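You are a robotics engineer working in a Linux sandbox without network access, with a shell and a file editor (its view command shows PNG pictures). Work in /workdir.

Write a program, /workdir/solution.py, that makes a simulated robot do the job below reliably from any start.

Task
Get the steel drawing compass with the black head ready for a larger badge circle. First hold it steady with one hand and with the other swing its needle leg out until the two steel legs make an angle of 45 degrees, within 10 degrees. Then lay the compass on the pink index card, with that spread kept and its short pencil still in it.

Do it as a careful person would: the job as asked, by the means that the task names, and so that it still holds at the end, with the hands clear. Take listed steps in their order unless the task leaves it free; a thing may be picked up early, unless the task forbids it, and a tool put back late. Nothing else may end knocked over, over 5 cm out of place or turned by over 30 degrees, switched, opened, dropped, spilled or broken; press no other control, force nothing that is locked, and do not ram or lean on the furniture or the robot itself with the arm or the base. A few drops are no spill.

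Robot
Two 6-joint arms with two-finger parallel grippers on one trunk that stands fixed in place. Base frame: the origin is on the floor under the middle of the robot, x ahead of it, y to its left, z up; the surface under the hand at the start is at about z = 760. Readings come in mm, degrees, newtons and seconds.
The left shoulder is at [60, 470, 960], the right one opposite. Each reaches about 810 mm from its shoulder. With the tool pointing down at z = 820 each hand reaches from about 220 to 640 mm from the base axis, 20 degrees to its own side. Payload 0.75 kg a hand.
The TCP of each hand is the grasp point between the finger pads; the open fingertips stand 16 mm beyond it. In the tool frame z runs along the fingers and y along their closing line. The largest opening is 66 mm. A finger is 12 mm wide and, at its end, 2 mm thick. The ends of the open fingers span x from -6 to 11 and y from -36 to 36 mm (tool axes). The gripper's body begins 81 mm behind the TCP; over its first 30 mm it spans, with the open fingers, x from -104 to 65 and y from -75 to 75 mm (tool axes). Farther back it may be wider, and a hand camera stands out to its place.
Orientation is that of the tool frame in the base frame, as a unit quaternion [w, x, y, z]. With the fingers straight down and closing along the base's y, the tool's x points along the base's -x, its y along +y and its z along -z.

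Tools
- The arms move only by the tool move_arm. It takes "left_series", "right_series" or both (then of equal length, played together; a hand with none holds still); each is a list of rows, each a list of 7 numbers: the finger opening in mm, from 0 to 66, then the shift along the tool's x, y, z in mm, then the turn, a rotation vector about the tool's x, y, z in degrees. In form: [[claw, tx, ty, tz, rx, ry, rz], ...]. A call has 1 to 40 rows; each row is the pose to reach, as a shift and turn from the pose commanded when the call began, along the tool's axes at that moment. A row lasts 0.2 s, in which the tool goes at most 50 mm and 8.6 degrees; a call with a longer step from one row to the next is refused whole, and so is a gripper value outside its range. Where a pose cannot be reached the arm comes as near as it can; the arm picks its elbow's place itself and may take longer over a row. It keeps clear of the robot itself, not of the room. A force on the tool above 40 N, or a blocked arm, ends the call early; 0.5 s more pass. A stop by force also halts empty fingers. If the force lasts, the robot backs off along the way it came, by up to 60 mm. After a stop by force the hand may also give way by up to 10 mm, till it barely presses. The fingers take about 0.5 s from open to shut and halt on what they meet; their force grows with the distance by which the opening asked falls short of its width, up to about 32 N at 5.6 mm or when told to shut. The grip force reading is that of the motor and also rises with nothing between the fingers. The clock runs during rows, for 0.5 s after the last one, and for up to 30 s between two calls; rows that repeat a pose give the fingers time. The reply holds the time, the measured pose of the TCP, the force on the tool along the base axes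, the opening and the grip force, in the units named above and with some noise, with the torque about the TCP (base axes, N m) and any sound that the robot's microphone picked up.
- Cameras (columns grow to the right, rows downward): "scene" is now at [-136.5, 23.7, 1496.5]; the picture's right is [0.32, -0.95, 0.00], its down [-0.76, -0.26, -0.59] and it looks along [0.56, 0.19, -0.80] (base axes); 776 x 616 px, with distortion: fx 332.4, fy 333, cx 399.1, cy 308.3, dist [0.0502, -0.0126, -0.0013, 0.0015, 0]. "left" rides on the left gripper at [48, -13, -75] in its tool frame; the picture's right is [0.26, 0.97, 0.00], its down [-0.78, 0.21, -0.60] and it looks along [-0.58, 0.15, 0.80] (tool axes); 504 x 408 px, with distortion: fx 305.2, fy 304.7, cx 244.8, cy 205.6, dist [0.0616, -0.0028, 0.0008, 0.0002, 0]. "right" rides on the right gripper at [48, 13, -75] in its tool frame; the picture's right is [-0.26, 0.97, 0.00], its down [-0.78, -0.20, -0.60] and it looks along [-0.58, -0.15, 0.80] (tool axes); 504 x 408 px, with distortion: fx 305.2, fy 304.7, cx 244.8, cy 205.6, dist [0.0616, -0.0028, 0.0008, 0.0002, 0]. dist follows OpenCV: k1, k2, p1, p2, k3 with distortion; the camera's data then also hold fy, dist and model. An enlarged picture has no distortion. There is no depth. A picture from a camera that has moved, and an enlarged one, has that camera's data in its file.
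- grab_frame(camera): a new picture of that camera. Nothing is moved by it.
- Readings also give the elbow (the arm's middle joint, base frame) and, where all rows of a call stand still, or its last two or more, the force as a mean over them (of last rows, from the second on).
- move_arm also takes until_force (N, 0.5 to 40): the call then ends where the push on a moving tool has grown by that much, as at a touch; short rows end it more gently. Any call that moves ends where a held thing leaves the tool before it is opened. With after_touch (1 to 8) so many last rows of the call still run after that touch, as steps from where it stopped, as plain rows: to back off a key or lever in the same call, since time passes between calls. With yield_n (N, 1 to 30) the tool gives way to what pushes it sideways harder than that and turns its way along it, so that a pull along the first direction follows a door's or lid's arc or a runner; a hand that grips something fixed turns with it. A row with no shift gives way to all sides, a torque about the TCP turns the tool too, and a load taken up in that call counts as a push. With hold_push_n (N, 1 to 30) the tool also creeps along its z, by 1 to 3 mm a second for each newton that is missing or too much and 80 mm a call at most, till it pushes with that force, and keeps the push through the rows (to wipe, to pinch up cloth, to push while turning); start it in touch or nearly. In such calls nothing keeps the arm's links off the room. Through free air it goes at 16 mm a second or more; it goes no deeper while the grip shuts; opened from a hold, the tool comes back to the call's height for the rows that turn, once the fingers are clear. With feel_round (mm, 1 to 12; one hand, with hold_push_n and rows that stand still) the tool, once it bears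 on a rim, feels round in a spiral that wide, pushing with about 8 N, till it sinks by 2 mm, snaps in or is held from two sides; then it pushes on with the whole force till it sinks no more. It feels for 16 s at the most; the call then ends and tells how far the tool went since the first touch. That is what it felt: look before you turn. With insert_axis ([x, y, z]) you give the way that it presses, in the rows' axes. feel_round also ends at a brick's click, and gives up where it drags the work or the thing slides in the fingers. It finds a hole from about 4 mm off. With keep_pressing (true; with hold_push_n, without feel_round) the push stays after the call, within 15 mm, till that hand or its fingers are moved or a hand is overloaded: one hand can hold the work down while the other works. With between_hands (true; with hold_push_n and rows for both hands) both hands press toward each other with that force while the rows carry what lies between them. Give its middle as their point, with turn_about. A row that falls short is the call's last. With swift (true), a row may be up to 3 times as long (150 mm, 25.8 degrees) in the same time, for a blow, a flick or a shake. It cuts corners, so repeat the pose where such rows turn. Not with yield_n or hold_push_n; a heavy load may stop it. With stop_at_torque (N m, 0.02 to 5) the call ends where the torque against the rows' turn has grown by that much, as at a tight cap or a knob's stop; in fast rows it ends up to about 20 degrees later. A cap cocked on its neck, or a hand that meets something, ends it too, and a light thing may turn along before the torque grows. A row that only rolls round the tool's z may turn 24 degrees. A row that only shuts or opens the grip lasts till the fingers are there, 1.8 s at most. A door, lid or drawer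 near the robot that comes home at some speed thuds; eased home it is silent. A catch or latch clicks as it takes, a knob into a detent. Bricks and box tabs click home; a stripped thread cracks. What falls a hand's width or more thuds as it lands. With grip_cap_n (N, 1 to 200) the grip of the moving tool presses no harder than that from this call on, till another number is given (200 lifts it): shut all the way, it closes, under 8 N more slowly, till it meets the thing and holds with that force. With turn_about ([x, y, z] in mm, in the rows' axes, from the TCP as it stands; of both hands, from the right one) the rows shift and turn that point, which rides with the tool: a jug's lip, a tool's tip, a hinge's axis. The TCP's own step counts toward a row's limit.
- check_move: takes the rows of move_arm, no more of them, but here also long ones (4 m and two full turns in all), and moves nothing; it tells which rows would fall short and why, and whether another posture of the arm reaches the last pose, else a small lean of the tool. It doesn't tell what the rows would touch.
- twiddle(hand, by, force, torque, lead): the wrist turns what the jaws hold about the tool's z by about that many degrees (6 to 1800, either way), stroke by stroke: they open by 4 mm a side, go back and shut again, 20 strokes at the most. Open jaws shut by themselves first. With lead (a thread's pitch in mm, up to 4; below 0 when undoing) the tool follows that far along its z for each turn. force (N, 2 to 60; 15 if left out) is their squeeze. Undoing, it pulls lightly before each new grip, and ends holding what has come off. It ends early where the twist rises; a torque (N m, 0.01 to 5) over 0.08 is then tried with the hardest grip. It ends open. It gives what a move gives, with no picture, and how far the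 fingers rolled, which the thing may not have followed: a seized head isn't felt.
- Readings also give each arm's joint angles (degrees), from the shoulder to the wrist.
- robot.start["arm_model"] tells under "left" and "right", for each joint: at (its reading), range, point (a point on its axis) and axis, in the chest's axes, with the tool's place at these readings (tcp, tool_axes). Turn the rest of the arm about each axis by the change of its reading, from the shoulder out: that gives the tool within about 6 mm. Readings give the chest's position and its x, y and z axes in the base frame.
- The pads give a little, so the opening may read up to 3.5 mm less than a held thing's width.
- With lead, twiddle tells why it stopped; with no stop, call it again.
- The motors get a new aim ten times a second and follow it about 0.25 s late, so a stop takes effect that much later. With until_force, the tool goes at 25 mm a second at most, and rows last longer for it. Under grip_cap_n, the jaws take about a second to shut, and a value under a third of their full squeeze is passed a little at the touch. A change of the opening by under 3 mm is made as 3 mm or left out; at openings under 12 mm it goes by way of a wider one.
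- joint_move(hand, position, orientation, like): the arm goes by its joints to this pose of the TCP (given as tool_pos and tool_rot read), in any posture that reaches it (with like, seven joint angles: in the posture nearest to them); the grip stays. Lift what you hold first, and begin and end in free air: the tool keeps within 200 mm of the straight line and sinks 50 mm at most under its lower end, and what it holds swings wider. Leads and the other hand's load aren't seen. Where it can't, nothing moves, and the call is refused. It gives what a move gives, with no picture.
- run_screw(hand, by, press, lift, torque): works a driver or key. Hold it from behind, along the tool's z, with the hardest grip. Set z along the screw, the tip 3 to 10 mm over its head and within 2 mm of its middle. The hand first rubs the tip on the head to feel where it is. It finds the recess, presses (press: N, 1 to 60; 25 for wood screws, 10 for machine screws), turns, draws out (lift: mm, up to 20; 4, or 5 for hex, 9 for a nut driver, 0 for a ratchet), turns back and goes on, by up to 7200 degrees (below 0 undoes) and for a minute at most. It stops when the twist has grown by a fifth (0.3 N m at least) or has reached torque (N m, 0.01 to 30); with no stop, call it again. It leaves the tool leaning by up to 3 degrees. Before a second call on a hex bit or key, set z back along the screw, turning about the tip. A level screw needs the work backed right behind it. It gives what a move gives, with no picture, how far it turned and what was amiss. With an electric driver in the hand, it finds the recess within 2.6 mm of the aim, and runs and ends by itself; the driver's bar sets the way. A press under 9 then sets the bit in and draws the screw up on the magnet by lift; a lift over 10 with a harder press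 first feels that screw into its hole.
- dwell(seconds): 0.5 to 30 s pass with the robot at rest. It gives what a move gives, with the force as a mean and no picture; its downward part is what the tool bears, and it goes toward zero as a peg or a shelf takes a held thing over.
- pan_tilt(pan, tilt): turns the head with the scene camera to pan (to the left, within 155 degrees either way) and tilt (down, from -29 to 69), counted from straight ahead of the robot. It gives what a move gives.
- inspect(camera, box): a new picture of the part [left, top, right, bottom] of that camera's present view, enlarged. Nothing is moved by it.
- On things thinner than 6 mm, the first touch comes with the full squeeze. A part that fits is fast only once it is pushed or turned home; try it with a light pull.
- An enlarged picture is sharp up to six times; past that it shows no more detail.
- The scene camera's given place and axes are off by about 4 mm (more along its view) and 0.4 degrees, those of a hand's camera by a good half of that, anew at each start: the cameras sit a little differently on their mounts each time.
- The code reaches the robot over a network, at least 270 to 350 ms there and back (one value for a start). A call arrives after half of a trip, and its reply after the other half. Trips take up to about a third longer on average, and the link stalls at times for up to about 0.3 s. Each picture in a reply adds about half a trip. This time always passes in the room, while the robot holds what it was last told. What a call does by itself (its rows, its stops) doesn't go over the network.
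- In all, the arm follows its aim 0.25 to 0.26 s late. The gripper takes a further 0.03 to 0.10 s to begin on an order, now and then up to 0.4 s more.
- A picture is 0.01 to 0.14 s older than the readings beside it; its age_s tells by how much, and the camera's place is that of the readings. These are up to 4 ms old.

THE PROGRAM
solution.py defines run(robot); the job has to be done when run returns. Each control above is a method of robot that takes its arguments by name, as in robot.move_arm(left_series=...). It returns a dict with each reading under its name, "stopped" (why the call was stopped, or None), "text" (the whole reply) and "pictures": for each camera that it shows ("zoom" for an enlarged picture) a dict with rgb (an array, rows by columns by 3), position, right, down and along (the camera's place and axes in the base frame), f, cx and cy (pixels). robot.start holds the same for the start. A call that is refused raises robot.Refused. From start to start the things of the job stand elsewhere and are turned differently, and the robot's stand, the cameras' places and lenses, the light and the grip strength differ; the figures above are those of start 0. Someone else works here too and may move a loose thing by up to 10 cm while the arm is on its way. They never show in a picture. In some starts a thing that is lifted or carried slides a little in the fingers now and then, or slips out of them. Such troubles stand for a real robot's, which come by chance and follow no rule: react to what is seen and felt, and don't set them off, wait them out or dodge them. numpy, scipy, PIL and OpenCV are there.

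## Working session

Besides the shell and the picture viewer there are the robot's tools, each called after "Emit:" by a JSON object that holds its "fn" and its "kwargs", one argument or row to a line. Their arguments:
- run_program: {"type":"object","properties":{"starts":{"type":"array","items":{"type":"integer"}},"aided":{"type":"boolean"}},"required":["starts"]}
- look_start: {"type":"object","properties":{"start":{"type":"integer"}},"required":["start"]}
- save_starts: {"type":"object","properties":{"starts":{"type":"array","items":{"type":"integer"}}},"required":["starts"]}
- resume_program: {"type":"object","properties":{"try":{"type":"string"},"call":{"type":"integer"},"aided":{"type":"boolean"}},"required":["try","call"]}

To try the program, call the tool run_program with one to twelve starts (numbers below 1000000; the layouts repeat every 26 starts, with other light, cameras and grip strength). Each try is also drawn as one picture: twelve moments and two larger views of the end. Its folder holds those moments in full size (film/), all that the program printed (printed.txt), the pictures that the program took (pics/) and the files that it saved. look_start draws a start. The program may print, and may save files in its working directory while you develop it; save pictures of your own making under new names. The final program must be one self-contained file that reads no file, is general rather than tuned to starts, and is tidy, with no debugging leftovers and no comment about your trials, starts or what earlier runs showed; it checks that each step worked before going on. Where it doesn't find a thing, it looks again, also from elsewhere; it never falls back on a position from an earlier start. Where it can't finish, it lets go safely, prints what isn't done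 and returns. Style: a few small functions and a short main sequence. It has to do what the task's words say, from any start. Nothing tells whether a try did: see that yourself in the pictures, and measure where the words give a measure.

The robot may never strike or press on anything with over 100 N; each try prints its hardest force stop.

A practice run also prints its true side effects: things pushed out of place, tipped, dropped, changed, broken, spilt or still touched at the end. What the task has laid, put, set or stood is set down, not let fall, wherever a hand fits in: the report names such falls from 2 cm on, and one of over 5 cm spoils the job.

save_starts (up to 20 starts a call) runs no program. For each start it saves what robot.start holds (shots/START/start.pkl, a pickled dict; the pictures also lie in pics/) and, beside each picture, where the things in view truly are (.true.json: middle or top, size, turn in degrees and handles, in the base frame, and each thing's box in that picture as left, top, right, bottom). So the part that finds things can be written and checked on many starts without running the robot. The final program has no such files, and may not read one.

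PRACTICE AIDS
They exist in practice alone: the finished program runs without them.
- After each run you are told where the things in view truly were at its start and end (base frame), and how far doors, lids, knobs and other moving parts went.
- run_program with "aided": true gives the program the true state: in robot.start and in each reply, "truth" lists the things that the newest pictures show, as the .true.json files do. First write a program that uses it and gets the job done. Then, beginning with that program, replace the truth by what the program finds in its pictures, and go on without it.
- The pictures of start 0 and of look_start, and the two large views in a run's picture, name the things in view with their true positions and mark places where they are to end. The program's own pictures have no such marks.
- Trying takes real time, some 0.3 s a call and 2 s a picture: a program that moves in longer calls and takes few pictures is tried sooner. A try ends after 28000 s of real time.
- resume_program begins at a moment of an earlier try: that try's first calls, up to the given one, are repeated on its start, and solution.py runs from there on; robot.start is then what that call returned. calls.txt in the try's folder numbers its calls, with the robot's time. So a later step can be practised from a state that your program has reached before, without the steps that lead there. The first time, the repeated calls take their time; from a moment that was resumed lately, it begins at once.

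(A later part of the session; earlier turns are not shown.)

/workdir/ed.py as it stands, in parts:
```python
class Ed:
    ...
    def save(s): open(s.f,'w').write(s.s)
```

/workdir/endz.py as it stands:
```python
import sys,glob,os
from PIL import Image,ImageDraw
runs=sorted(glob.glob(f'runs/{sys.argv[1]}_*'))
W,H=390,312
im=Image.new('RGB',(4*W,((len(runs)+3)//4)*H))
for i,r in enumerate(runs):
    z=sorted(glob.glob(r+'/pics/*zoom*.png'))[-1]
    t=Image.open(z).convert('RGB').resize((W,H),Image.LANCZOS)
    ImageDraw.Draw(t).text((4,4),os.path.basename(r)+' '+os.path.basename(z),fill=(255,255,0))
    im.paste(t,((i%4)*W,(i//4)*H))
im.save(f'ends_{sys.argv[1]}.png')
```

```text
truly, at the start (base frame, mm): drawing compass middle [412.0, 57.0, 765.0], turned -90.0 degrees; compass needle leg middle [419.0, 77.0, 764.0], turned to 23.6 degrees (shut 6.0, open 90.0); index card middle [333.0, -170.0, 761.0], turned -45.0 degrees; compass head middle [380.0, 80.0, 765.0], turned to 11.8 degrees (shut 0.0, open 48.0); short pencil middle [424.0, 44.0, 766.0], turned -15.0 degrees; large paper disc middle [525.0, -285.0, 760.0], its own corners [[497.0, -257.0, 760.0], [497.0, -313.0, 760.0], [553.0, -313.0, 760.0], [554.0, -256.0, 760.0]], 100% lying open; steel ruler middle [611.0, -66.0, 760.0], turned -90.0 degrees; drawing sheet middle [588.0, 318.0, 760.0], its own corners [[487.0, 469.0, 760.0], [479.0, 172.0, 760.0], [689.0, 167.0, 760.0], [697.0, 464.0, 760.0]], 100% lying open; medium paper disc middle [520.0, -375.0, 760.0], its own corners [[493.0, -362.0, 760.0], [507.0, -402.0, 760.0], [547.0, -388.0, 760.0], [533.0, -348.0, 760.0]], 100% lying open; large paper disc middle [645.0, -300.0, 760.0], its own corners [[612.0, -277.0, 760.0], [622.0, -332.0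, 760.0], [678.0, -323.0, 760.0], [668.0, -267.0, 760.0]], 100% lying open
truly, at the end (base frame, mm): drawing compass middle [319.0, -180.0, 767.0], turned -137.0 degrees; compass needle leg middle [348.0, -160.0, 766.0], turned to 44.9 degrees (shut 6.0, open 90.0); index card middle [330.0, -171.0, 761.0], turned -45.0 degrees; medium paper disc middle [520.0, -375.0, 760.0], its own corners [[493.0, -362.0, 760.0], [507.0, -402.0, 760.0], [547.0, -388.0, 760.0], [533.0, -348.0, 760.0]], 100% lying open; small paper disc middle [515.0, -447.0, 760.0], its own corners [[496.0, -445.0, 760.0], [513.0, -467.0, 760.0], [535.0, -449.0, 760.0], [517.0, -427.0, 760.0]], 100% lying open; compass clamp nut middle [319.0, -216.0, 768.0], turned to 0.0 degrees (shut 0.0, open 180.0); large paper disc middle [525.0, -285.0, 760.0], its own corners [[497.0, -257.0, 760.0], [497.0, -313.0, 760.0], [553.0, -313.0, 760.0], [554.0, -256.0, 760.0]], 100% lying open; short pencil middle [318.0, -198.0, 768.0], turned -61.0 degrees; ribbon middle [545.0, -523.0, 761.0], its own corners [[488.0, -510.0, 760.0], [489.0, -531.0, 760.0], [602.0, -534.0, 760.0], [600.0, -513.0, 760.0]], 100% lying open; drawing sheet middle [588.0, 318.0, 760.0], its own corners [[487.0, 469.0, 760.0], [479.0, 172.0, 760.0], [689.0, 167.0, 760.0], [697.0, 464.0, 760.0]], 100% lying open; compass head middle [314.0, -140.0, 768.0], turned to 22.5 degrees (shut 0.0, open 48.0); ribbon middle [550.0, -575.0, 761.0], its own corners [[494.0, -559.0, 760.0], [495.0, -580.0, 760.0], [606.0, -591.0, 760.0], [606.0, -569.0, 760.0]], 100% lying open; safety pin middle [635.0, -420.0, 761.0], turned -55.0 degrees; paper offcut middle [540.0, 600.0, 760.0], its own corners [[513.0, 629.0, 760.0], [545.0, 561.0,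 760.0], [567.0, 571.0, 760.0], [535.0, 639.0, 760.0]], 100% lying open; large paper disc middle [645.0, -300.0, 760.0], its own corners [[612.0, -277.0, 760.0], [622.0, -332.0, 760.0], [678.0, -323.0, 760.0], [668.0, -267.0, 760.0]], 100% lying open; ribbon middle [556.0, -627.0, 761.0], its own corners [[501.0, -607.0, 760.0], [500.0, -628.0, 761.0], [611.0, -645.0, 760.0], [612.0, -625.0, 760.0]], 100% lying open
truly, parts that move: compass needle leg turns from 6 (shut) to 90 (open) degrees: 23.6 at the start, 23.6 to 44.9 on the way, 44.9 at the end; compass head turns from 0 (shut) to 48 (open) degrees: 11.8 at the start, 11.8 to 22.5 on the way, 22.5 at the end; compass clamp nut turns from 0 (shut) to 180 (open) degrees: 0 at the start, 0 to 0 on the way, 0 at the end; glue stick knob turns from 0 (shut) to 180 (open) degrees: -0 at the start, -0 to -0 on the way, -0 at the end
Done: the compass lies on the card, spread to 43 degrees.

start 62413: the program ran to its end; ended at 185 s after 133 calls; force stops 0; side effects: none; picture: runs/040_start62413/film.png
truly, at the start (base frame, mm): drawing compass middle [462.0, 7.0, 765.0], turned -90.0 degrees; compass needle leg middle [469.0, 27.0, 764.0], turned to 23.6 degrees (shut 6.0, open 90.0); index card middle [331.0, -195.0, 761.0], turned 4.0 degrees; compass head middle [430.0, 30.0, 765.0], turned to 11.8 degrees (shut 0.0, open 48.0); short pencil middle [474.0, -6.0, 766.0], turned -15.0 degrees; left table drawer middle [456.0, 260.0, 665.0], slid to 0.0 (shut 0.0, open 300.0); drawing sheet middle [638.0, 268.0, 760.0], its own corners [[537.0, 419.0, 760.0], [529.0, 122.0, 760.0], [739.0, 117.0, 760.0], [747.0, 414.0, 760.0]], 100% lying open; large paper disc middle [575.0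, -335.0, 760.0], its own corners [[547.0, -307.0, 760.0], [547.0, -363.0, 760.0], [603.0, -363.0, 760.0], [604.0, -306.0, 760.0]], 100% lying open; steel ruler middle [661.0, -116.0, 760.0], turned -90.0 degrees; right table drawer middle [456.0, -360.0, 665.0], slid to 0.0 (shut 0.0, open 300.0)
truly, at the end (base frame, mm): drawing compass middle [332.0, -191.0, 767.0], turned 87.0 degrees; compass needle leg middle [325.0, -226.0, 766.0], turned to 46.4 degrees (shut 6.0, open 90.0); index card middle [331.0, -195.0, 761.0], turned 4.0 degrees; compass head middle [363.0, -216.0, 768.0], turned to 23.2 degrees (shut 0.0, open 48.0); medium paper disc middle [570.0, -425.0, 760.0], its own corners [[543.0, -412.0, 760.0], [557.0, -452.0, 760.0], [597.0, -438.0, 760.0], [583.0, -398.0, 760.0]], 100% lying open; large paper disc middle [575.0, -335.0, 760.0], its own corners [[547.0, -307.0, 760.0], [547.0, -363.0, 760.0], [603.0, -363.0, 760.0], [604.0, -306.0, 760.0]], 100% lying open; short pencil middle [321.0, -177.0, 768.0], turned 162.0 degrees; small paper disc middle [565.0, -497.0, 760.0], its own corners [[546.0, -495.0, 760.0], [563.0, -517.0, 760.0], [585.0, -499.0, 760.0], [567.0, -477.0, 760.0]], 100% lying open; compass clamp nut middle [308.0, -164.0, 768.0], turned to 0.0 degrees (shut 0.0, open 180.0); right table drawer middle [456.0, -360.0, 665.0], slid to 0.0 (shut 0.0, open 300.0); paper offcut middle [590.0, 550.0, 760.0], its own corners [[563.0, 579.0, 760.0], [595.0, 511.0, 760.0], [617.0, 521.0, 760.0], [585.0, 589.0, 760.0]], 100% lying open; left table drawer middle [456.0, 260.0, 665.0], slid to 0.0 (shut 0.0, open 300.0); ribbon middle [595.0, -573.0, 761.0], its own corners [[538.0, -560.0, 760.0], [539.0, -581.0, 760.0], [652.0,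 -584.0, 760.0], [650.0, -563.0, 760.0]], 100% lying open; drawing sheet middle [638.0, 268.0, 760.0], its own corners [[537.0, 419.0, 760.0], [529.0, 122.0, 760.0], [739.0, 117.0, 760.0], [747.0, 414.0, 760.0]], 100% lying open; large paper disc middle [695.0, -350.0, 760.0], its own corners [[662.0, -327.0, 760.0], [672.0, -382.0, 760.0], [728.0, -373.0, 760.0], [718.0, -317.0, 760.0]], 100% lying open; safety pin middle [685.0, -470.0, 761.0], turned -55.0 degrees
truly, parts that move: compass needle leg turns from 6 (shut) to 90 (open) degrees: 23.6 at the start, 23.6 to 46.5 on the way, 46.4 at the end; compass head turns from 0 (shut) to 48 (open) degrees: 11.8 at the start, 11.8 to 23.3 on the way, 23.2 at the end; left table drawer slides from 0 (shut) to 300 (open) mm: 0 at the start, 0 to 0 on the way, 0 at the end; right table drawer slides from 0 (shut) to 300 (open) mm: 0 at the start, 0 to 0 on the way, 0 at the end; compass clamp nut turns from 0 (shut) to 180 (open) degrees: 0 at the start, 0 to 0 on the way, 0 at the end
Done: the compass lies on the card, spread to 44 degrees.

start 62415: the program ran to its end; ended at 128 s after 87 calls; force stops 0; side effects: none; picture: runs/040_start62415/film.png
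truly, at the start (base frame, mm): drawing compass middle [412.0, 107.0, 765.0], turned -90.0 degrees; compass needle leg middle [419.0, 127.0, 764.0], turned to 23.6 degrees (shut 6.0, open 90.0); index card middle [387.0, -55.0, 761.0], turned -157.0 degrees; compass head middle [380.0, 130.0, 765.0], turned to 11.8 degrees (shut 0.0, open 48.0); short pencil middle [424.0, 94.0, 766.0], turned -15.0 degrees; drawing sheet middle [588.0, 368.0, 760.0], its own corners [[487.0, 519.0, 760.0], [479.0, 222.0, 760.0], [689.0, 217.0, 760.0], [697.0, 514.0, 760.0]], 100% lying open; large paper disc middle [525.0, -235.0, 760.0], its own corners [[497.0, -207.0, 760.0], [497.0, -263.0, 760.0], [553.0, -263.0, 760.0], [554.0, -207.0, 760.0]], 100% lying open; steel ruler middle [611.0, -16.0, 760.0], turned -90.0 degrees; long pencil middle [735.0, 350.0, 764.0], turned -86.0 degrees; medium paper disc middle [520.0, -325.0, 760.0], its own corners [[493.0, -312.0, 760.0], [507.0, -352.0, 760.0], [547.0, -338.0, 760.0], [533.0, -298.0, 760.0]], 100% lying open; sketch pen middle [737.0, 71.0, 765.0], turned 2.0 degrees; large paper disc middle [645.0, -250.0, 760.0], its own corners [[612.0, -227.0, 760.0], [622.0, -282.0, 760.0], [677.0, -273.0, 760.0], [668.0, -217.0, 760.0]], 100% lying open; small paper disc middle [515.0, -397.0, 760.0], its own corners [[495.0, -395.0, 760.0], [513.0, -417.0, 760.0], [535.0, -399.0, 760.0], [517.0, -377.0, 760.0]], 100% lying open; sketch pen middle [767.0, 67.0, 765.0], turned -3.0 degrees; eraser middle [745.0, 510.0, 766.0], turned -104.0 degrees; pen cap middle [740.0, 14.0, 765.0], turned 2.0 degrees
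truly, at the end (base frame, mm): drawing compass middle [390.0, 20.0, 767.0], turned -49.0 degrees; compass needle leg middle [371.0, 50.0, 766.0], turned to 46.0 degrees (shut 6.0, open 90.0); index card middle [379.0, 35.0, 761.0], turned -156.0 degrees; small paper disc middle [515.0, -397.0, 760.0], its own corners [[495.0, -395.0, 760.0], [513.0, -417.0, 760.0], [535.0, -399.0, 760.0], [517.0, -377.0, 760.0]], 100% lying open; medium paper disc middle [520.0, -325.0, 760.0], its own corners [[493.0, -312.0, 760.0], [507.0, -352.0, 760.0], [547.0, -338.0, 760.0], [533.0, -298.0, 760.0]], 100% lying open; ribbon middle [545.0, -473.0, 761.0], its own corners [[487.0, -460.0, 760.0], [489.0, -481.0, 760.0], [602.0, -484.0, 760.0], [600.0, -463.0, 760.0]], 100% lying open; large paper disc middle [525.0, -235.0, 760.0], its own corners [[497.0, -207.0, 760.0], [497.0, -263.0, 760.0], [553.0, -263.0, 760.0], [554.0, -207.0, 760.0]], 100% lying open; drawing sheet middle [588.0, 368.0, 760.0], its own corners [[487.0, 519.0, 760.0], [479.0, 222.0, 760.0], [689.0, 217.0, 760.0], [697.0, 514.0, 760.0]], 100% lying open; ribbon middle [550.0, -525.0, 761.0], its own corners [[494.0, -509.0, 760.0], [495.0, -530.0, 760.0], [606.0, -541.0, 760.0], [606.0, -519.0, 760.0]], 100% lying open; safety pin middle [635.0, -370.0, 761.0], turned -55.0 degrees; ribbon middle [556.0, -577.0, 761.0], its own corners [[501.0, -557.0, 760.0], [500.0, -578.0, 761.0], [611.0, -596.0, 760.0], [612.0, -575.0, 760.0]], 100% lying open; large paper disc middle [645.0, -250.0, 760.0], its own corners [[612.0, -227.0, 760.0], [622.0, -282.0, 760.0], [677.0, -273.0, 760.0], [668.0, -217.0, 760.0]], 100% lying open; round badge card middle [675.0, -450.0, 761.0], turned -90.0 degrees; paper offcut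 middle [540.0, 650.0, 760.0], its own corners [[513.0, 679.0, 760.0], [545.0, 611.0, 760.0], [567.0, 621.0, 760.0], [535.0, 689.0, 760.0]], 100% lying open; round badge card middle [685.0, -535.0, 761.0], turned -90.0 degrees; long pencil middle [735.0, 350.0, 764.0], turned -86.0 degrees
truly, parts that move: compass needle leg turns from 6 (shut) to 90 (open) degrees: 23.6 at the start, 23.6 to 46.1 on the way, 46 at the end; compass head turns from 0 (shut) to 48 (open) degrees: 11.8 at the start, 11.8 to 23 on the way, 23 at the end; compass clamp nut turns from 0 (shut) to 180 (open) degrees: 0 at the start, 0 to 0 on the way, 0 at the end; glue stick knob turns from 0 (shut) to 180 (open) degrees: -0 at the start, -0 to -0 on the way, -0 at the end
Done: the compass lies on the card, spread to 45 degrees.

start 62417: the program ran to its end; ended at 265 s after 173 calls; force stops 0; side effects: none; picture: runs/040_start62417/film.png
truly, at the start (base frame, mm): drawing compass middle [412.0, 157.0, 765.0], turned -90.0 degrees; compass needle leg middle [419.0, 177.0, 764.0], turned to 23.6 degrees (shut 6.0, open 90.0); index card middle [261.0, -37.0, 761.0], turned 129.0 degrees; drawing sheet middle [588.0, 418.0, 760.0], its own corners [[487.0, 569.0, 760.0], [479.0, 272.0, 760.0], [689.0, 267.0, 760.0], [697.0, 564.0, 760.0]], 100% lying open; compass head middle [380.0, 180.0, 765.0], turned to 11.8 degrees (shut 0.0, open 48.0); short pencil middle [424.0, 144.0, 766.0], turned -15.0 degrees; long pencil middle [735.0, 400.0, 764.0], turned -86.0 degrees; large paper disc middle [525.0, -185.0, 760.0], its own corners [[497.0, -157.0, 760.0], [497.0, -213.0, 760.0], [553.0, -213.0, 760.0], [554.0, -157.0, 760.0]], 100% lying open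; paper offcut middle [540.0, 700.0, 760.0], its own corners [[513.0, 729.0, 760.0], [545.0, 661.0, 760.0], [567.0, 671.0, 760.0], [535.0, 739.0, 760.0]], 100% lying open; steel ruler middle [611.0, 34.0, 760.0], turned -90.0 degrees; eraser middle [745.0, 560.0, 766.0], turned -104.0 degrees; paper offcut middle [635.0, 685.0, 760.0], its own corners [[647.0, 715.0, 760.0], [603.0, 678.0, 760.0], [623.0, 654.0, 760.0], [667.0, 692.0, 760.0]], 100% lying open
truly, at the end (base frame, mm): drawing compass middle [264.0, -37.0, 767.0], turned 32.0 degrees; compass needle leg middle [231.0, -51.0, 766.0], turned to 44.8 degrees (shut 6.0, open 90.0); index card middle [261.0, -37.0, 761.0], turned 129.0 degrees; small paper disc middle [515.0, -347.0, 760.0], its own corners [[495.0, -345.0, 760.0], [513.0, -367.0, 760.0], [535.0, -349.0, 760.0], [517.0, -327.0, 760.0]], 100% lying open; ribbon middle [545.0, -423.0, 761.0], its own corners [[487.0, -410.0, 760.0], [489.0, -431.0, 760.0], [602.0, -434.0, 760.0], [600.0, -413.0, 760.0]], 100% lying open; medium paper disc middle [520.0, -275.0, 760.0], its own corners [[493.0, -262.0, 760.0], [507.0, -302.0, 760.0], [547.0, -288.0, 760.0], [533.0, -248.0, 760.0]], 100% lying open; ribbon middle [550.0, -475.0, 761.0], its own corners [[494.0, -459.0, 760.0], [495.0, -480.0, 760.0], [606.0, -491.0, 760.0], [606.0, -469.0, 760.0]], 100% lying open; drawing sheet middle [588.0, 418.0, 760.0], its own corners [[487.0, 569.0, 760.0], [479.0, 272.0, 760.0], [689.0, 267.0, 760.0], [697.0, 564.0, 760.0]], 100% lying open; ribbon middle [556.0, -527.0, 761.0], its own corners [[501.0, -507.0, 760.0], [500.0, -528.0, 761.0], [611.0, -546.0, 760.0], [612.0, -525.0, 760.0]], 100% lying open; large paper disc middle [525.0, -185.0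, 760.0], its own corners [[497.0, -157.0, 760.0], [497.0, -213.0, 760.0], [553.0, -213.0, 760.0], [554.0, -157.0, 760.0]], 100% lying open; safety pin middle [635.0, -320.0, 761.0], turned -55.0 degrees; round badge card middle [675.0, -400.0, 761.0], turned -90.0 degrees; round badge card middle [685.0, -485.0, 761.0], turned -90.0 degrees; large paper disc middle [645.0, -200.0, 760.0], its own corners [[612.0, -177.0, 760.0], [622.0, -232.0, 760.0], [677.0, -223.0, 760.0], [668.0, -167.0, 760.0]], 100% lying open; compass head middle [261.0, -77.0, 768.0], turned to 22.4 degrees (shut 0.0, open 48.0); paper offcut middle [540.0, 700.0, 760.0], its own corners [[513.0, 729.0, 760.0], [545.0, 661.0, 760.0], [567.0, 671.0, 760.0], [535.0, 739.0, 760.0]], 100% lying open
truly, parts that move: compass needle leg turns from 6 (shut) to 90 (open) degrees: 23.6 at the start, 23.6 to 44.9 on the way, 44.8 at the end; compass head turns from 0 (shut) to 48 (open) degrees: 11.8 at the start, 11.8 to 22.5 on the way, 22.4 at the end; compass clamp nut turns from 0 (shut) to 180 (open) degrees: 0 at the start, 0 to 0 on the way, 0 at the end
Done: the compass lies on the card, spread to 43 degrees.

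start 62418: the program ran to its end; ended at 221 s after 150 calls; force stops 0; side effects: none; picture: runs/040_start62418/film.png
truly, at the start (base frame, mm): drawing compass middle [462.0, 107.0, 765.0], turned -90.0 degrees; compass needle leg middle [469.0, 127.0, 764.0], turned to 23.6 degrees (shut 6.0, open 90.0); index card middle [330.0, -102.0, 761.0], turned -12.0 degrees; drawing sheet middle [638.0, 368.0, 760.0], its own corners [[537.0, 519.0, 760.0], [529.0, 222.0, 760.0], [739.0, 217.0, 760.0], [747.0, 514.0, 760.0]], 100% lying open; compass head middle [430.0, 130.0, 765.0], turned to 11.8 degrees (shut 0.0, open 48.0); short pencil middle [474.0, 94.0, 766.0], turned -15.0 degrees; left table drawer middle [456.0, 360.0, 665.0], slid to 0.0 (shut 0.0, open 300.0); paper offcut middle [590.0, 650.0, 760.0], its own corners [[563.0, 679.0, 760.0], [595.0, 611.0, 760.0], [617.0, 621.0, 760.0], [585.0, 689.0, 760.0]], 100% lying open; long pencil middle [785.0, 350.0, 764.0], turned -86.0 degrees; right table drawer middle [456.0, -260.0, 665.0], slid to 0.0 (shut 0.0, open 300.0); large paper disc middle [575.0, -235.0, 760.0], its own corners [[547.0, -207.0, 760.0], [547.0, -263.0, 760.0], [603.0, -263.0, 760.0], [604.0, -206.0, 760.0]], 100% lying open; paper offcut middle [685.0, 635.0, 760.0], its own corners [[697.0, 666.0, 760.0], [653.0, 628.0, 760.0], [673.0, 604.0, 760.0], [717.0, 642.0, 760.0]], 100% lying open; eraser middle [795.0, 510.0, 766.0], turned -104.0 degrees; steel ruler middle [661.0, -16.0, 760.0], turned -90.0 degrees; medium paper disc middle [570.0, -325.0, 760.0], its own corners [[543.0, -312.0, 760.0], [557.0, -352.0, 760.0], [597.0, -338.0, 760.0], [583.0, -298.0, 760.0]], 100% lying open
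truly, at the end (base frame, mm): drawing compass middle [333.0, -102.0, 767.0], turned 69.0 degrees; compass needle leg middle [316.0, -132.0, 766.0], turned to 44.2 degrees (shut 6.0, open 90.0); index card middle [330.0, -102.0, 761.0], turned -12.0 degrees; small paper disc middle [565.0, -397.0, 760.0], its own corners [[546.0, -395.0, 760.0], [563.0, -417.0, 760.0], [585.0, -399.0, 760.0], [567.0, -377.0, 760.0]], 100% lying open; medium paper disc middle [570.0, -325.0, 760.0], its own corners [[543.0, -312.0, 760.0], [557.0, -352.0, 760.0], [597.0, -338.0, 760.0], [583.0, -298.0, 760.0]], 100% lying open; ribbon middle [595.0, -473.0, 761.0], its own corners [[538.0, -460.0, 760.0], [539.0, -481.0, 760.0], [652.0, -484.0, 760.0], [650.0, -463.0, 760.0]], 100% lying open; left table drawer middle [456.0, 360.0, 665.0], slid to 0.0 (shut 0.0, open 300.0); compass head middle [355.0, -136.0, 768.0], turned to 22.1 degrees (shut 0.0, open 48.0); large paper disc middle [575.0, -235.0, 760.0], its own corners [[547.0, -207.0, 760.0], [547.0, -263.0, 760.0], [603.0, -263.0, 760.0], [604.0, -206.0, 760.0]], 100% lying open; drawing sheet middle [638.0, 368.0, 760.0], its own corners [[537.0, 519.0, 760.0], [529.0, 222.0, 760.0], [739.0, 217.0, 760.0], [747.0, 514.0, 760.0]], 100% lying open; ribbon middle [600.0, -525.0, 761.0], its own corners [[544.0, -509.0, 760.0], [545.0, -530.0, 760.0], [656.0, -541.0, 760.0], [656.0, -519.0, 760.0]], 100% lying open; right table drawer middle [456.0, -260.0, 665.0], slid to 0.0 (shut 0.0, open 300.0); short pencil middle [327.0, -86.0, 768.0], turned 144.0 degrees; ribbon middle [606.0, -577.0, 761.0], its own corners [[551.0, -557.0, 760.0], [550.0, -578.0, 761.0], [661.0, -595.0, 760.0], [662.0, -575.0, 760.0]], 100% lying open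; safety pin middle [685.0, -370.0, 761.0], turned -55.0 degrees; compass clamp nut middle [318.0, -69.0, 768.0], turned to 0.0 degrees (shut 0.0, open 180.0)
truly, parts that move: compass needle leg turns from 6 (shut) to 90 (open) degrees: 23.6 at the start, 23.6 to 44.3 on the way, 44.2 at the end; compass head turns from 0 (shut) to 48 (open) degrees: 11.8 at the start, 11.8 to 22.2 on the way, 22.1 at the end; left table drawer slides from 0 (shut) to 300 (open) mm: 0 at the start, 0 to 0 on the way, 0 at the end; right table drawer slides from 0 (shut) to 300 (open) mm: 0 at the start, 0 to 0 on the way, 0 at the end; compass clamp nut turns from 0 (shut) to 180 (open) degrees: 0 at the start, 0 to 0 on the way, 0 at the end
Done: the compass lies on the card, spread to 42 degrees.

start 62421: the program ran to its end; ended at 131 s after 91 calls; force stops 0; side effects: none; picture: runs/040_start62421/film.png
truly, at the start (base frame, mm): drawing compass middle [462.0, 7.0, 765.0], turned -90.0 degrees; compass needle leg middle [469.0, 27.0, 764.0], turned to 23.6 degrees (shut 6.0, open 90.0); index card middle [331.0, -25.0, 761.0], turned 17.0 degrees; compass head middle [430.0, 30.0, 765.0], turned to 11.8 degrees (shut 0.0, open 48.0); compass clamp nut middle [488.0, -19.0, 766.0], turned to 0.0 degrees (shut 0.0, open 180.0); short pencil middle [474.0, -6.0, 766.0], turned -15.0 degrees; large paper disc middle [575.0, -335.0, 760.0], its own corners [[547.0, -307.0, 760.0], [547.0, -363.0, 760.0], [603.0, -363.0, 760.0], [604.0, -307.0, 760.0]], 100% lying open; steel ruler middle [661.0, -116.0, 760.0], turned -90.0 degrees; right table drawer middle [456.0, -360.0, 665.0], slid to 0.0 (shut 0.0, open 300.0); medium paper disc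 middle [570.0, -425.0, 760.0], its own corners [[543.0, -412.0, 760.0], [557.0, -453.0, 760.0], [597.0, -438.0, 760.0], [583.0, -398.0, 760.0]], 100% lying open; left table drawer middle [456.0, 260.0, 665.0], slid to 0.0 (shut 0.0, open 300.0); large paper disc middle [695.0, -350.0, 760.0], its own corners [[662.0, -327.0, 760.0], [672.0, -382.0, 760.0], [727.0, -373.0, 760.0], [718.0, -317.0, 760.0]], 100% lying open; drawing sheet middle [638.0, 268.0, 760.0], its own corners [[537.0, 419.0, 760.0], [529.0, 122.0, 760.0], [739.0, 117.0, 760.0], [747.0, 414.0, 760.0]], 100% lying open; small paper disc middle [565.0, -497.0, 760.0], its own corners [[545.0, -495.0, 760.0], [563.0, -517.0, 760.0], [585.0, -499.0, 760.0], [567.0, -477.0, 760.0]], 100% lying open
truly, at the end (base frame, mm): drawing compass middle [315.0, -7.0, 767.0], turned 130.0 degrees; compass needle leg middle [333.0, -37.0, 766.0], turned to 45.0 degrees (shut 6.0, open 90.0); index card middle [331.0, -26.0, 761.0], turned 17.0 degrees; medium paper disc middle [570.0, -425.0, 760.0], its own corners [[543.0, -412.0, 760.0], [557.0, -453.0, 760.0], [597.0, -438.0, 760.0], [583.0, -398.0, 760.0]], 100% lying open; large paper disc middle [575.0, -335.0, 760.0], its own corners [[547.0, -307.0, 760.0], [547.0, -363.0, 760.0], [603.0, -363.0, 760.0], [604.0, -307.0, 760.0]], 100% lying open; small paper disc middle [565.0, -497.0, 760.0], its own corners [[545.0, -495.0, 760.0], [563.0, -517.0, 760.0], [585.0, -499.0, 760.0], [567.0, -477.0, 760.0]], 100% lying open; right table drawer middle [456.0, -360.0, 665.0], slid to 0.0 (shut 0.0, open 300.0); left table drawer middle [456.0, 260.0, 665.0], slid to 0.0 (shut 0.0, open 300.0); paper offcut middle [590.0, 550.0, 760.0], its own corners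 [[563.0, 579.0, 760.0], [595.0, 511.0, 760.0], [617.0, 521.0, 760.0], [585.0, 589.0, 760.0]], 100% lying open; drawing sheet middle [638.0, 268.0, 760.0], its own corners [[537.0, 419.0, 760.0], [529.0, 122.0, 760.0], [739.0, 117.0, 760.0], [747.0, 414.0, 760.0]], 100% lying open; ribbon middle [595.0, -573.0, 761.0], its own corners [[537.0, -560.0, 760.0], [539.0, -581.0, 760.0], [652.0, -584.0, 760.0], [650.0, -563.0, 760.0]], 100% lying open; large paper disc middle [695.0, -350.0, 760.0], its own corners [[662.0, -327.0, 760.0], [672.0, -382.0, 760.0], [727.0, -373.0, 760.0], [718.0, -317.0, 760.0]], 100% lying open; safety pin middle [685.0, -470.0, 761.0], turned -55.0 degrees; ribbon middle [600.0, -625.0, 761.0], its own corners [[544.0, -609.0, 760.0], [545.0, -630.0, 760.0], [656.0, -641.0, 760.0], [656.0, -619.0, 760.0]], 100% lying open; ribbon middle [606.0, -677.0, 761.0], its own corners [[551.0, -657.0, 760.0], [550.0, -678.0, 761.0], [661.0, -696.0, 760.0], [662.0, -675.0, 760.0]], 100% lying open; compass head middle [355.0, -5.0, 768.0], turned to 22.5 degrees (shut 0.0, open 48.0)
truly, parts that move: compass needle leg turns from 6 (shut) to 90 (open) degrees: 23.6 at the start, 23.6 to 45.1 on the way, 45 at the end; compass head turns from 0 (shut) to 48 (open) degrees: 11.8 at the start, 11.8 to 22.5 on the way, 22.5 at the end; compass clamp nut turns from 0 (shut) to 180 (open) degrees: 0 at the start, 0 to 0 on the way, 0 at the end; right table drawer slides from 0 (shut) to 300 (open) mm: 0 at the start, 0 to 0 on the way, 0 at the end; left table drawer slides from 0 (shut) to 300 (open) mm: 0 at the start, 0 to 0 on the way, 0 at the end
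Done: the compass lies on the card, spread to 40 degrees.

start 62424: the program ran to its end; ended at 167 s after 122 calls; force stops 0; side effects: none; picture: runs/040_start62424/film.png
truly, at the start (base frame, mm): drawing compass middle [462.0, 7.0, 765.0], turned -90.0 degrees; compass needle leg middle [469.0, 27.0, 764.0], turned to 23.6 degrees (shut 6.0, open 90.0); index card middle [333.0, -48.0, 761.0], turned -108.0 degrees; compass head middle [430.0, 30.0, 765.0], turned to 11.8 degrees (shut 0.0, open 48.0); short pencil middle [474.0, -6.0, 766.0], turned -15.0 degrees; compass clamp nut middle [488.0, -19.0, 766.0], turned to 0.0 degrees (shut 0.0, open 180.0); left table drawer middle [456.0, 260.0, 665.0], slid to 0.0 (shut 0.0, open 300.0); drawing sheet middle [638.0, 268.0, 760.0], its own corners [[537.0, 419.0, 760.0], [529.0, 122.0, 760.0], [739.0, 117.0, 760.0], [747.0, 414.0, 760.0]], 100% lying open; large paper disc middle [575.0, -335.0, 760.0], its own corners [[547.0, -307.0, 760.0], [547.0, -363.0, 760.0], [603.0, -363.0, 760.0], [604.0, -307.0, 760.0]], 100% lying open; steel ruler middle [661.0, -116.0, 760.0], turned -90.0 degrees; right table drawer middle [456.0, -360.0, 665.0], slid to 0.0 (shut 0.0, open 300.0); medium paper disc middle [570.0, -425.0, 760.0], its own corners [[543.0, -412.0, 760.0], [557.0, -453.0, 760.0], [597.0, -438.0, 760.0], [583.0, -398.0, 760.0]], 100% lying open; long pencil middle [785.0, 250.0, 764.0], turned -86.0 degrees; large paper disc middle [695.0, -350.0, 760.0], its own corners [[662.0, -327.0, 760.0], [672.0, -382.0, 760.0], [727.0, -373.0, 760.0], [718.0, -317.0, 760.0]], 100% lying open; paper offcut middle [590.0, 550.0, 760.0], its own corners [[563.0, 579.0, 760.0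], [595.0, 511.0, 760.0], [617.0, 521.0, 760.0], [585.0, 589.0, 760.0]], 100% lying open
truly, at the end (base frame, mm): drawing compass middle [328.0, -44.0, 767.0], turned 155.0 degrees; compass needle leg middle [357.0, -64.0, 766.0], turned to 45.0 degrees (shut 6.0, open 90.0); index card middle [332.0, -49.0, 761.0], turned -108.0 degrees; medium paper disc middle [570.0, -425.0, 760.0], its own corners [[543.0, -412.0, 760.0], [557.0, -453.0, 760.0], [597.0, -438.0, 760.0], [583.0, -398.0, 760.0]], 100% lying open; large paper disc middle [575.0, -335.0, 760.0], its own corners [[547.0, -307.0, 760.0], [547.0, -363.0, 760.0], [603.0, -363.0, 760.0], [604.0, -307.0, 760.0]], 100% lying open; small paper disc middle [565.0, -497.0, 760.0], its own corners [[545.0, -495.0, 760.0], [563.0, -517.0, 760.0], [585.0, -499.0, 760.0], [567.0, -477.0, 760.0]], 100% lying open; right table drawer middle [456.0, -360.0, 665.0], slid to 0.0 (shut 0.0, open 300.0); paper offcut middle [590.0, 550.0, 760.0], its own corners [[563.0, 579.0, 760.0], [595.0, 511.0, 760.0], [617.0, 521.0, 760.0], [585.0, 589.0, 760.0]], 100% lying open; left table drawer middle [456.0, 260.0, 665.0], slid to 0.0 (shut 0.0, open 300.0); drawing sheet middle [638.0, 268.0, 760.0], its own corners [[537.0, 419.0, 760.0], [529.0, 122.0, 760.0], [739.0, 117.0, 760.0], [747.0, 414.0, 760.0]], 100% lying open; ribbon middle [595.0, -573.0, 761.0], its own corners [[537.0, -560.0, 760.0], [539.0, -581.0, 760.0], [652.0, -584.0, 760.0], [650.0, -563.0, 760.0]], 100% lying open; large paper disc middle [695.0, -350.0, 760.0], its own corners [[662.0, -327.0, 760.0], [672.0, -382.0, 760.0], [727.0, -373.0, 760.0], [718.0, -317.0, 760.0]], 100% lying open; safety pin middle [685.0, -470.0, 761.0], turned -55.0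 degrees; ribbon middle [600.0, -625.0, 761.0], its own corners [[544.0, -609.0, 760.0], [545.0, -630.0, 760.0], [656.0, -641.0, 760.0], [656.0, -619.0, 760.0]], 100% lying open; compass clamp nut middle [294.0, -57.0, 768.0], turned to 0.0 degrees (shut 0.0, open 180.0); short pencil middle [311.0, -50.0, 768.0], turned -130.0 degrees
truly, parts that move: compass needle leg turns from 6 (shut) to 90 (open) degrees: 23.6 at the start, 23.6 to 45.5 on the way, 45 at the end; compass head turns from 0 (shut) to 48 (open) degrees: 11.8 at the start, 11.8 to 22.8 on the way, 22.5 at the end; compass clamp nut turns from 0 (shut) to 180 (open) degrees: 0 at the start, 0 to 0 on the way, 0 at the end; left table drawer slides from 0 (shut) to 300 (open) mm: 0 at the start, 0 to 0 on the way, 0 at the end; right table drawer slides from 0 (shut) to 300 (open) mm: 0 at the start, 0 to 0 on the way, 0 at the end
Done: the compass lies on the card, spread to 40 degrees.

start 62425: the program ran to its end; ended at 156 s after 113 calls; force stops 0; side effects: none; picture: runs/040_start62425/film.png
truly, at the start (base frame, mm): drawing compass middle [412.0, 57.0, 765.0], turned -90.0 degrees; compass needle leg middle [419.0, 77.0, 764.0], turned to 23.6 degrees (shut 6.0, open 90.0); index card middle [366.0, -125.0, 761.0], turned 71.0 degrees; compass head middle [380.0, 80.0, 765.0], turned to 11.8 degrees (shut 0.0, open 48.0); large paper disc middle [525.0, -285.0, 760.0], its own corners [[497.0, -257.0, 760.0], [497.0, -313.0, 760.0], [553.0, -313.0, 760.0], [554.0, -256.0, 760.0]], 100% lying open; compass clamp nut middle [438.0, 31.0, 766.0], turned to 0.0 degrees (shut 0.0, open 180.0); short pencil middle [424.0, 44.0, 766.0], turned -15.0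 degrees; medium paper disc middle [520.0, -375.0, 760.0], its own corners [[493.0, -362.0, 760.0], [507.0, -402.0, 760.0], [547.0, -388.0, 760.0], [533.0, -348.0, 760.0]], 100% lying open; steel ruler middle [611.0, -66.0, 760.0], turned -90.0 degrees; large paper disc middle [645.0, -300.0, 760.0], its own corners [[612.0, -277.0, 760.0], [622.0, -332.0, 760.0], [678.0, -323.0, 760.0], [668.0, -267.0, 760.0]], 100% lying open; small paper disc middle [515.0, -447.0, 760.0], its own corners [[496.0, -445.0, 760.0], [513.0, -467.0, 760.0], [535.0, -449.0, 760.0], [517.0, -427.0, 760.0]], 100% lying open; drawing sheet middle [588.0, 318.0, 760.0], its own corners [[487.0, 469.0, 760.0], [479.0, 172.0, 760.0], [689.0, 167.0, 760.0], [697.0, 464.0, 760.0]], 100% lying open; glue cap middle [770.0, -130.0, 838.0], turned -90.0 degrees; safety pin middle [635.0, -420.0, 761.0], turned -55.0 degrees; glue stick middle [770.0, -130.0, 803.0], turned -90.0 degrees; pen cap middle [740.0, -35.0, 765.0], turned 2.0 degrees
truly, at the end (base frame, mm): drawing compass middle [298.0, -55.0, 767.0], turned 142.0 degrees; compass needle leg middle [324.0, -81.0, 766.0], turned to 47.7 degrees (shut 6.0, open 90.0); index card middle [299.0, -65.0, 761.0], turned 72.0 degrees; medium paper disc middle [520.0, -375.0, 760.0], its own corners [[493.0, -362.0, 760.0], [507.0, -402.0, 760.0], [547.0, -388.0, 760.0], [533.0, -348.0, 760.0]], 100% lying open; small paper disc middle [515.0, -447.0, 760.0], its own corners [[496.0, -445.0, 760.0], [513.0, -467.0, 760.0], [535.0, -449.0, 760.0], [517.0, -427.0, 760.0]], 100% lying open; large paper disc middle [525.0, -285.0, 760.0], its own corners [[497.0, -257.0, 760.0], [497.0, -313.0, 760.0], [553.0, -313.0, 760.0], [554.0, -256.0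, 760.0]], 100% lying open; ribbon middle [545.0, -523.0, 761.0], its own corners [[488.0, -510.0, 760.0], [489.0, -531.0, 760.0], [602.0, -534.0, 760.0], [600.0, -513.0, 760.0]], 100% lying open; drawing sheet middle [588.0, 318.0, 760.0], its own corners [[487.0, 469.0, 760.0], [479.0, 172.0, 760.0], [689.0, 167.0, 760.0], [697.0, 464.0, 760.0]], 100% lying open; ribbon middle [550.0, -575.0, 761.0], its own corners [[494.0, -559.0, 760.0], [495.0, -580.0, 760.0], [606.0, -591.0, 760.0], [606.0, -569.0, 760.0]], 100% lying open; safety pin middle [635.0, -420.0, 761.0], turned -55.0 degrees; paper offcut middle [540.0, 600.0, 760.0], its own corners [[513.0, 629.0, 760.0], [545.0, 561.0, 760.0], [567.0, 571.0, 760.0], [535.0, 639.0, 760.0]], 100% lying open; large paper disc middle [645.0, -300.0, 760.0], its own corners [[612.0, -277.0, 760.0], [622.0, -332.0, 760.0], [678.0, -323.0, 760.0], [668.0, -267.0, 760.0]], 100% lying open; ribbon middle [556.0, -627.0, 761.0], its own corners [[501.0, -607.0, 760.0], [500.0, -628.0, 761.0], [611.0, -645.0, 760.0], [612.0, -625.0, 760.0]], 100% lying open; round badge card middle [675.0, -500.0, 761.0], turned -90.0 degrees; paper offcut middle [635.0, 585.0, 760.0], its own corners [[647.0, 616.0, 760.0], [603.0, 578.0, 760.0], [623.0, 554.0, 760.0], [667.0, 592.0, 760.0]], 100% lying open; compass head middle [337.0, -44.0, 768.0], turned to 23.8 degrees (shut 0.0, open 48.0)
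truly, parts that move: compass needle leg turns from 6 (shut) to 90 (open) degrees: 23.6 at the start, 23.6 to 47.7 on the way, 47.7 at the end; compass head turns from 0 (shut) to 48 (open) degrees: 11.8 at the start, 11.8 to 23.8 on the way, 23.8 at the end; compass clamp nut turns from 0 (shut) to 180 (open) degrees: 0 at the start, 0 to 0 on the way, 0 at the end; glue stick knob turns from 0 (shut) to 180 (open) degrees: -0 at the start, -0 to -0 on the way, -0 at the end
Done: the compass lies on the card, spread to 43 degrees.

start 62432: the program ran to its end; ended at 467 s after 293 calls; force stops 0; side effects: none; picture: runs/040_start62432/film.png
truly, at the start (base frame, mm): drawing compass middle [534.0, 685.0, 765.0], turned -45.0 degrees; compass needle leg middle [525.0, 705.0, 764.0], turned to 23.6 degrees (shut 6.0, open 90.0); index card middle [679.0, 430.0, 761.0], turned -136.0 degrees; left table drawer middle [351.0, 860.0, 665.0], slid to 0.0 (shut 0.0, open 300.0); compass head middle [495.0, 679.0, 765.0], turned to 11.8 degrees (shut 0.0, open 48.0); drawing sheet middle [474.0, 994.0, 760.0], its own corners [[295.0, 1030.0, 760.0], [500.0, 814.0, 760.0], [652.0, 959.0, 760.0], [448.0, 1174.0, 760.0]], 100% lying open; paper offcut middle [240.0, 1160.0, 760.0], its own corners [[201.0, 1161.0, 760.0], [272.0, 1136.0, 760.0], [280.0, 1158.0, 760.0], [209.0, 1184.0, 760.0]], 100% lying open; short pencil middle [552.0, 685.0, 766.0], turned 30.0 degrees
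truly, at the end (base frame, mm): drawing compass middle [712.0, 425.0, 767.0], turned -66.0 degrees; compass needle leg middle [701.0, 460.0, 766.0], turned to 47.9 degrees (shut 6.0, open 90.0); index card middle [708.0, 435.0, 761.0], turned -142.0 degrees; compass head middle [673.0, 433.0, 768.0], turned to 23.9 degrees (shut 0.0, open 48.0); short pencil middle [728.0, 418.0, 768.0], turned 10.0 degrees; compass clamp nut middle [746.0, 412.0, 768.0], turned to 0.0 degrees (shut 0.0, open 180.0)
truly, parts that move: compass needle leg turns from 6 (shut) to 90 (open) degrees: 23.6 at the start, 23.6 to 47.9 on the way, 47.9 at the end; left table drawer slides from 0 (shut) to 300 (open) mm: 0 at the start, 0 to 0 on the way, 0 at the end; compass head turns from 0 (shut) to 48 (open) degrees: 11.8 at the start, 11.8 to 23.9 on the way, 23.9 at the end; compass clamp nut turns from 0 (shut) to 180 (open) degrees: 0 at the start, 0 to 0 on the way, 0 at the end; right table drawer slides from 0 (shut) to 300 (open) mm: 0 at the start, 0 to 0 on the way, 0 at the end
Setback: the left hand doesn't hold the compass as it should
Setback: the left hand doesn't hold the compass as it should
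Done: the compass lies on the card, spread to 48 degrees.
```

```bash
cd /workdir && python endz.py 040; python - <<'E'
import glob,os
from PIL import Image,ImageDraw
r='runs/040_start62432/pics/'
names=[f for f in sorted(glob.glob(r+'*.png')) if ('left' in f or 'zoom' in f)][1:]
print(len(names))
W,H=196,158
im=Image.new('RGB',(8*W,((len(names)+7)//8)*H))
for i,n in enumerate(names):
    t=Image.open(n).convert('RGB').resize((W,H),Image.LANCZOS).point(lambda v:int(255*(v/255)**0.75))
    ImageDraw.Draw(t).text((4,4),os.path.basename(n)[:-4],fill=(255,255,0)); im.paste(t,((i%8)*W,(i//8)*H))
im.save('look62432.png')
E
```

```text
36
```

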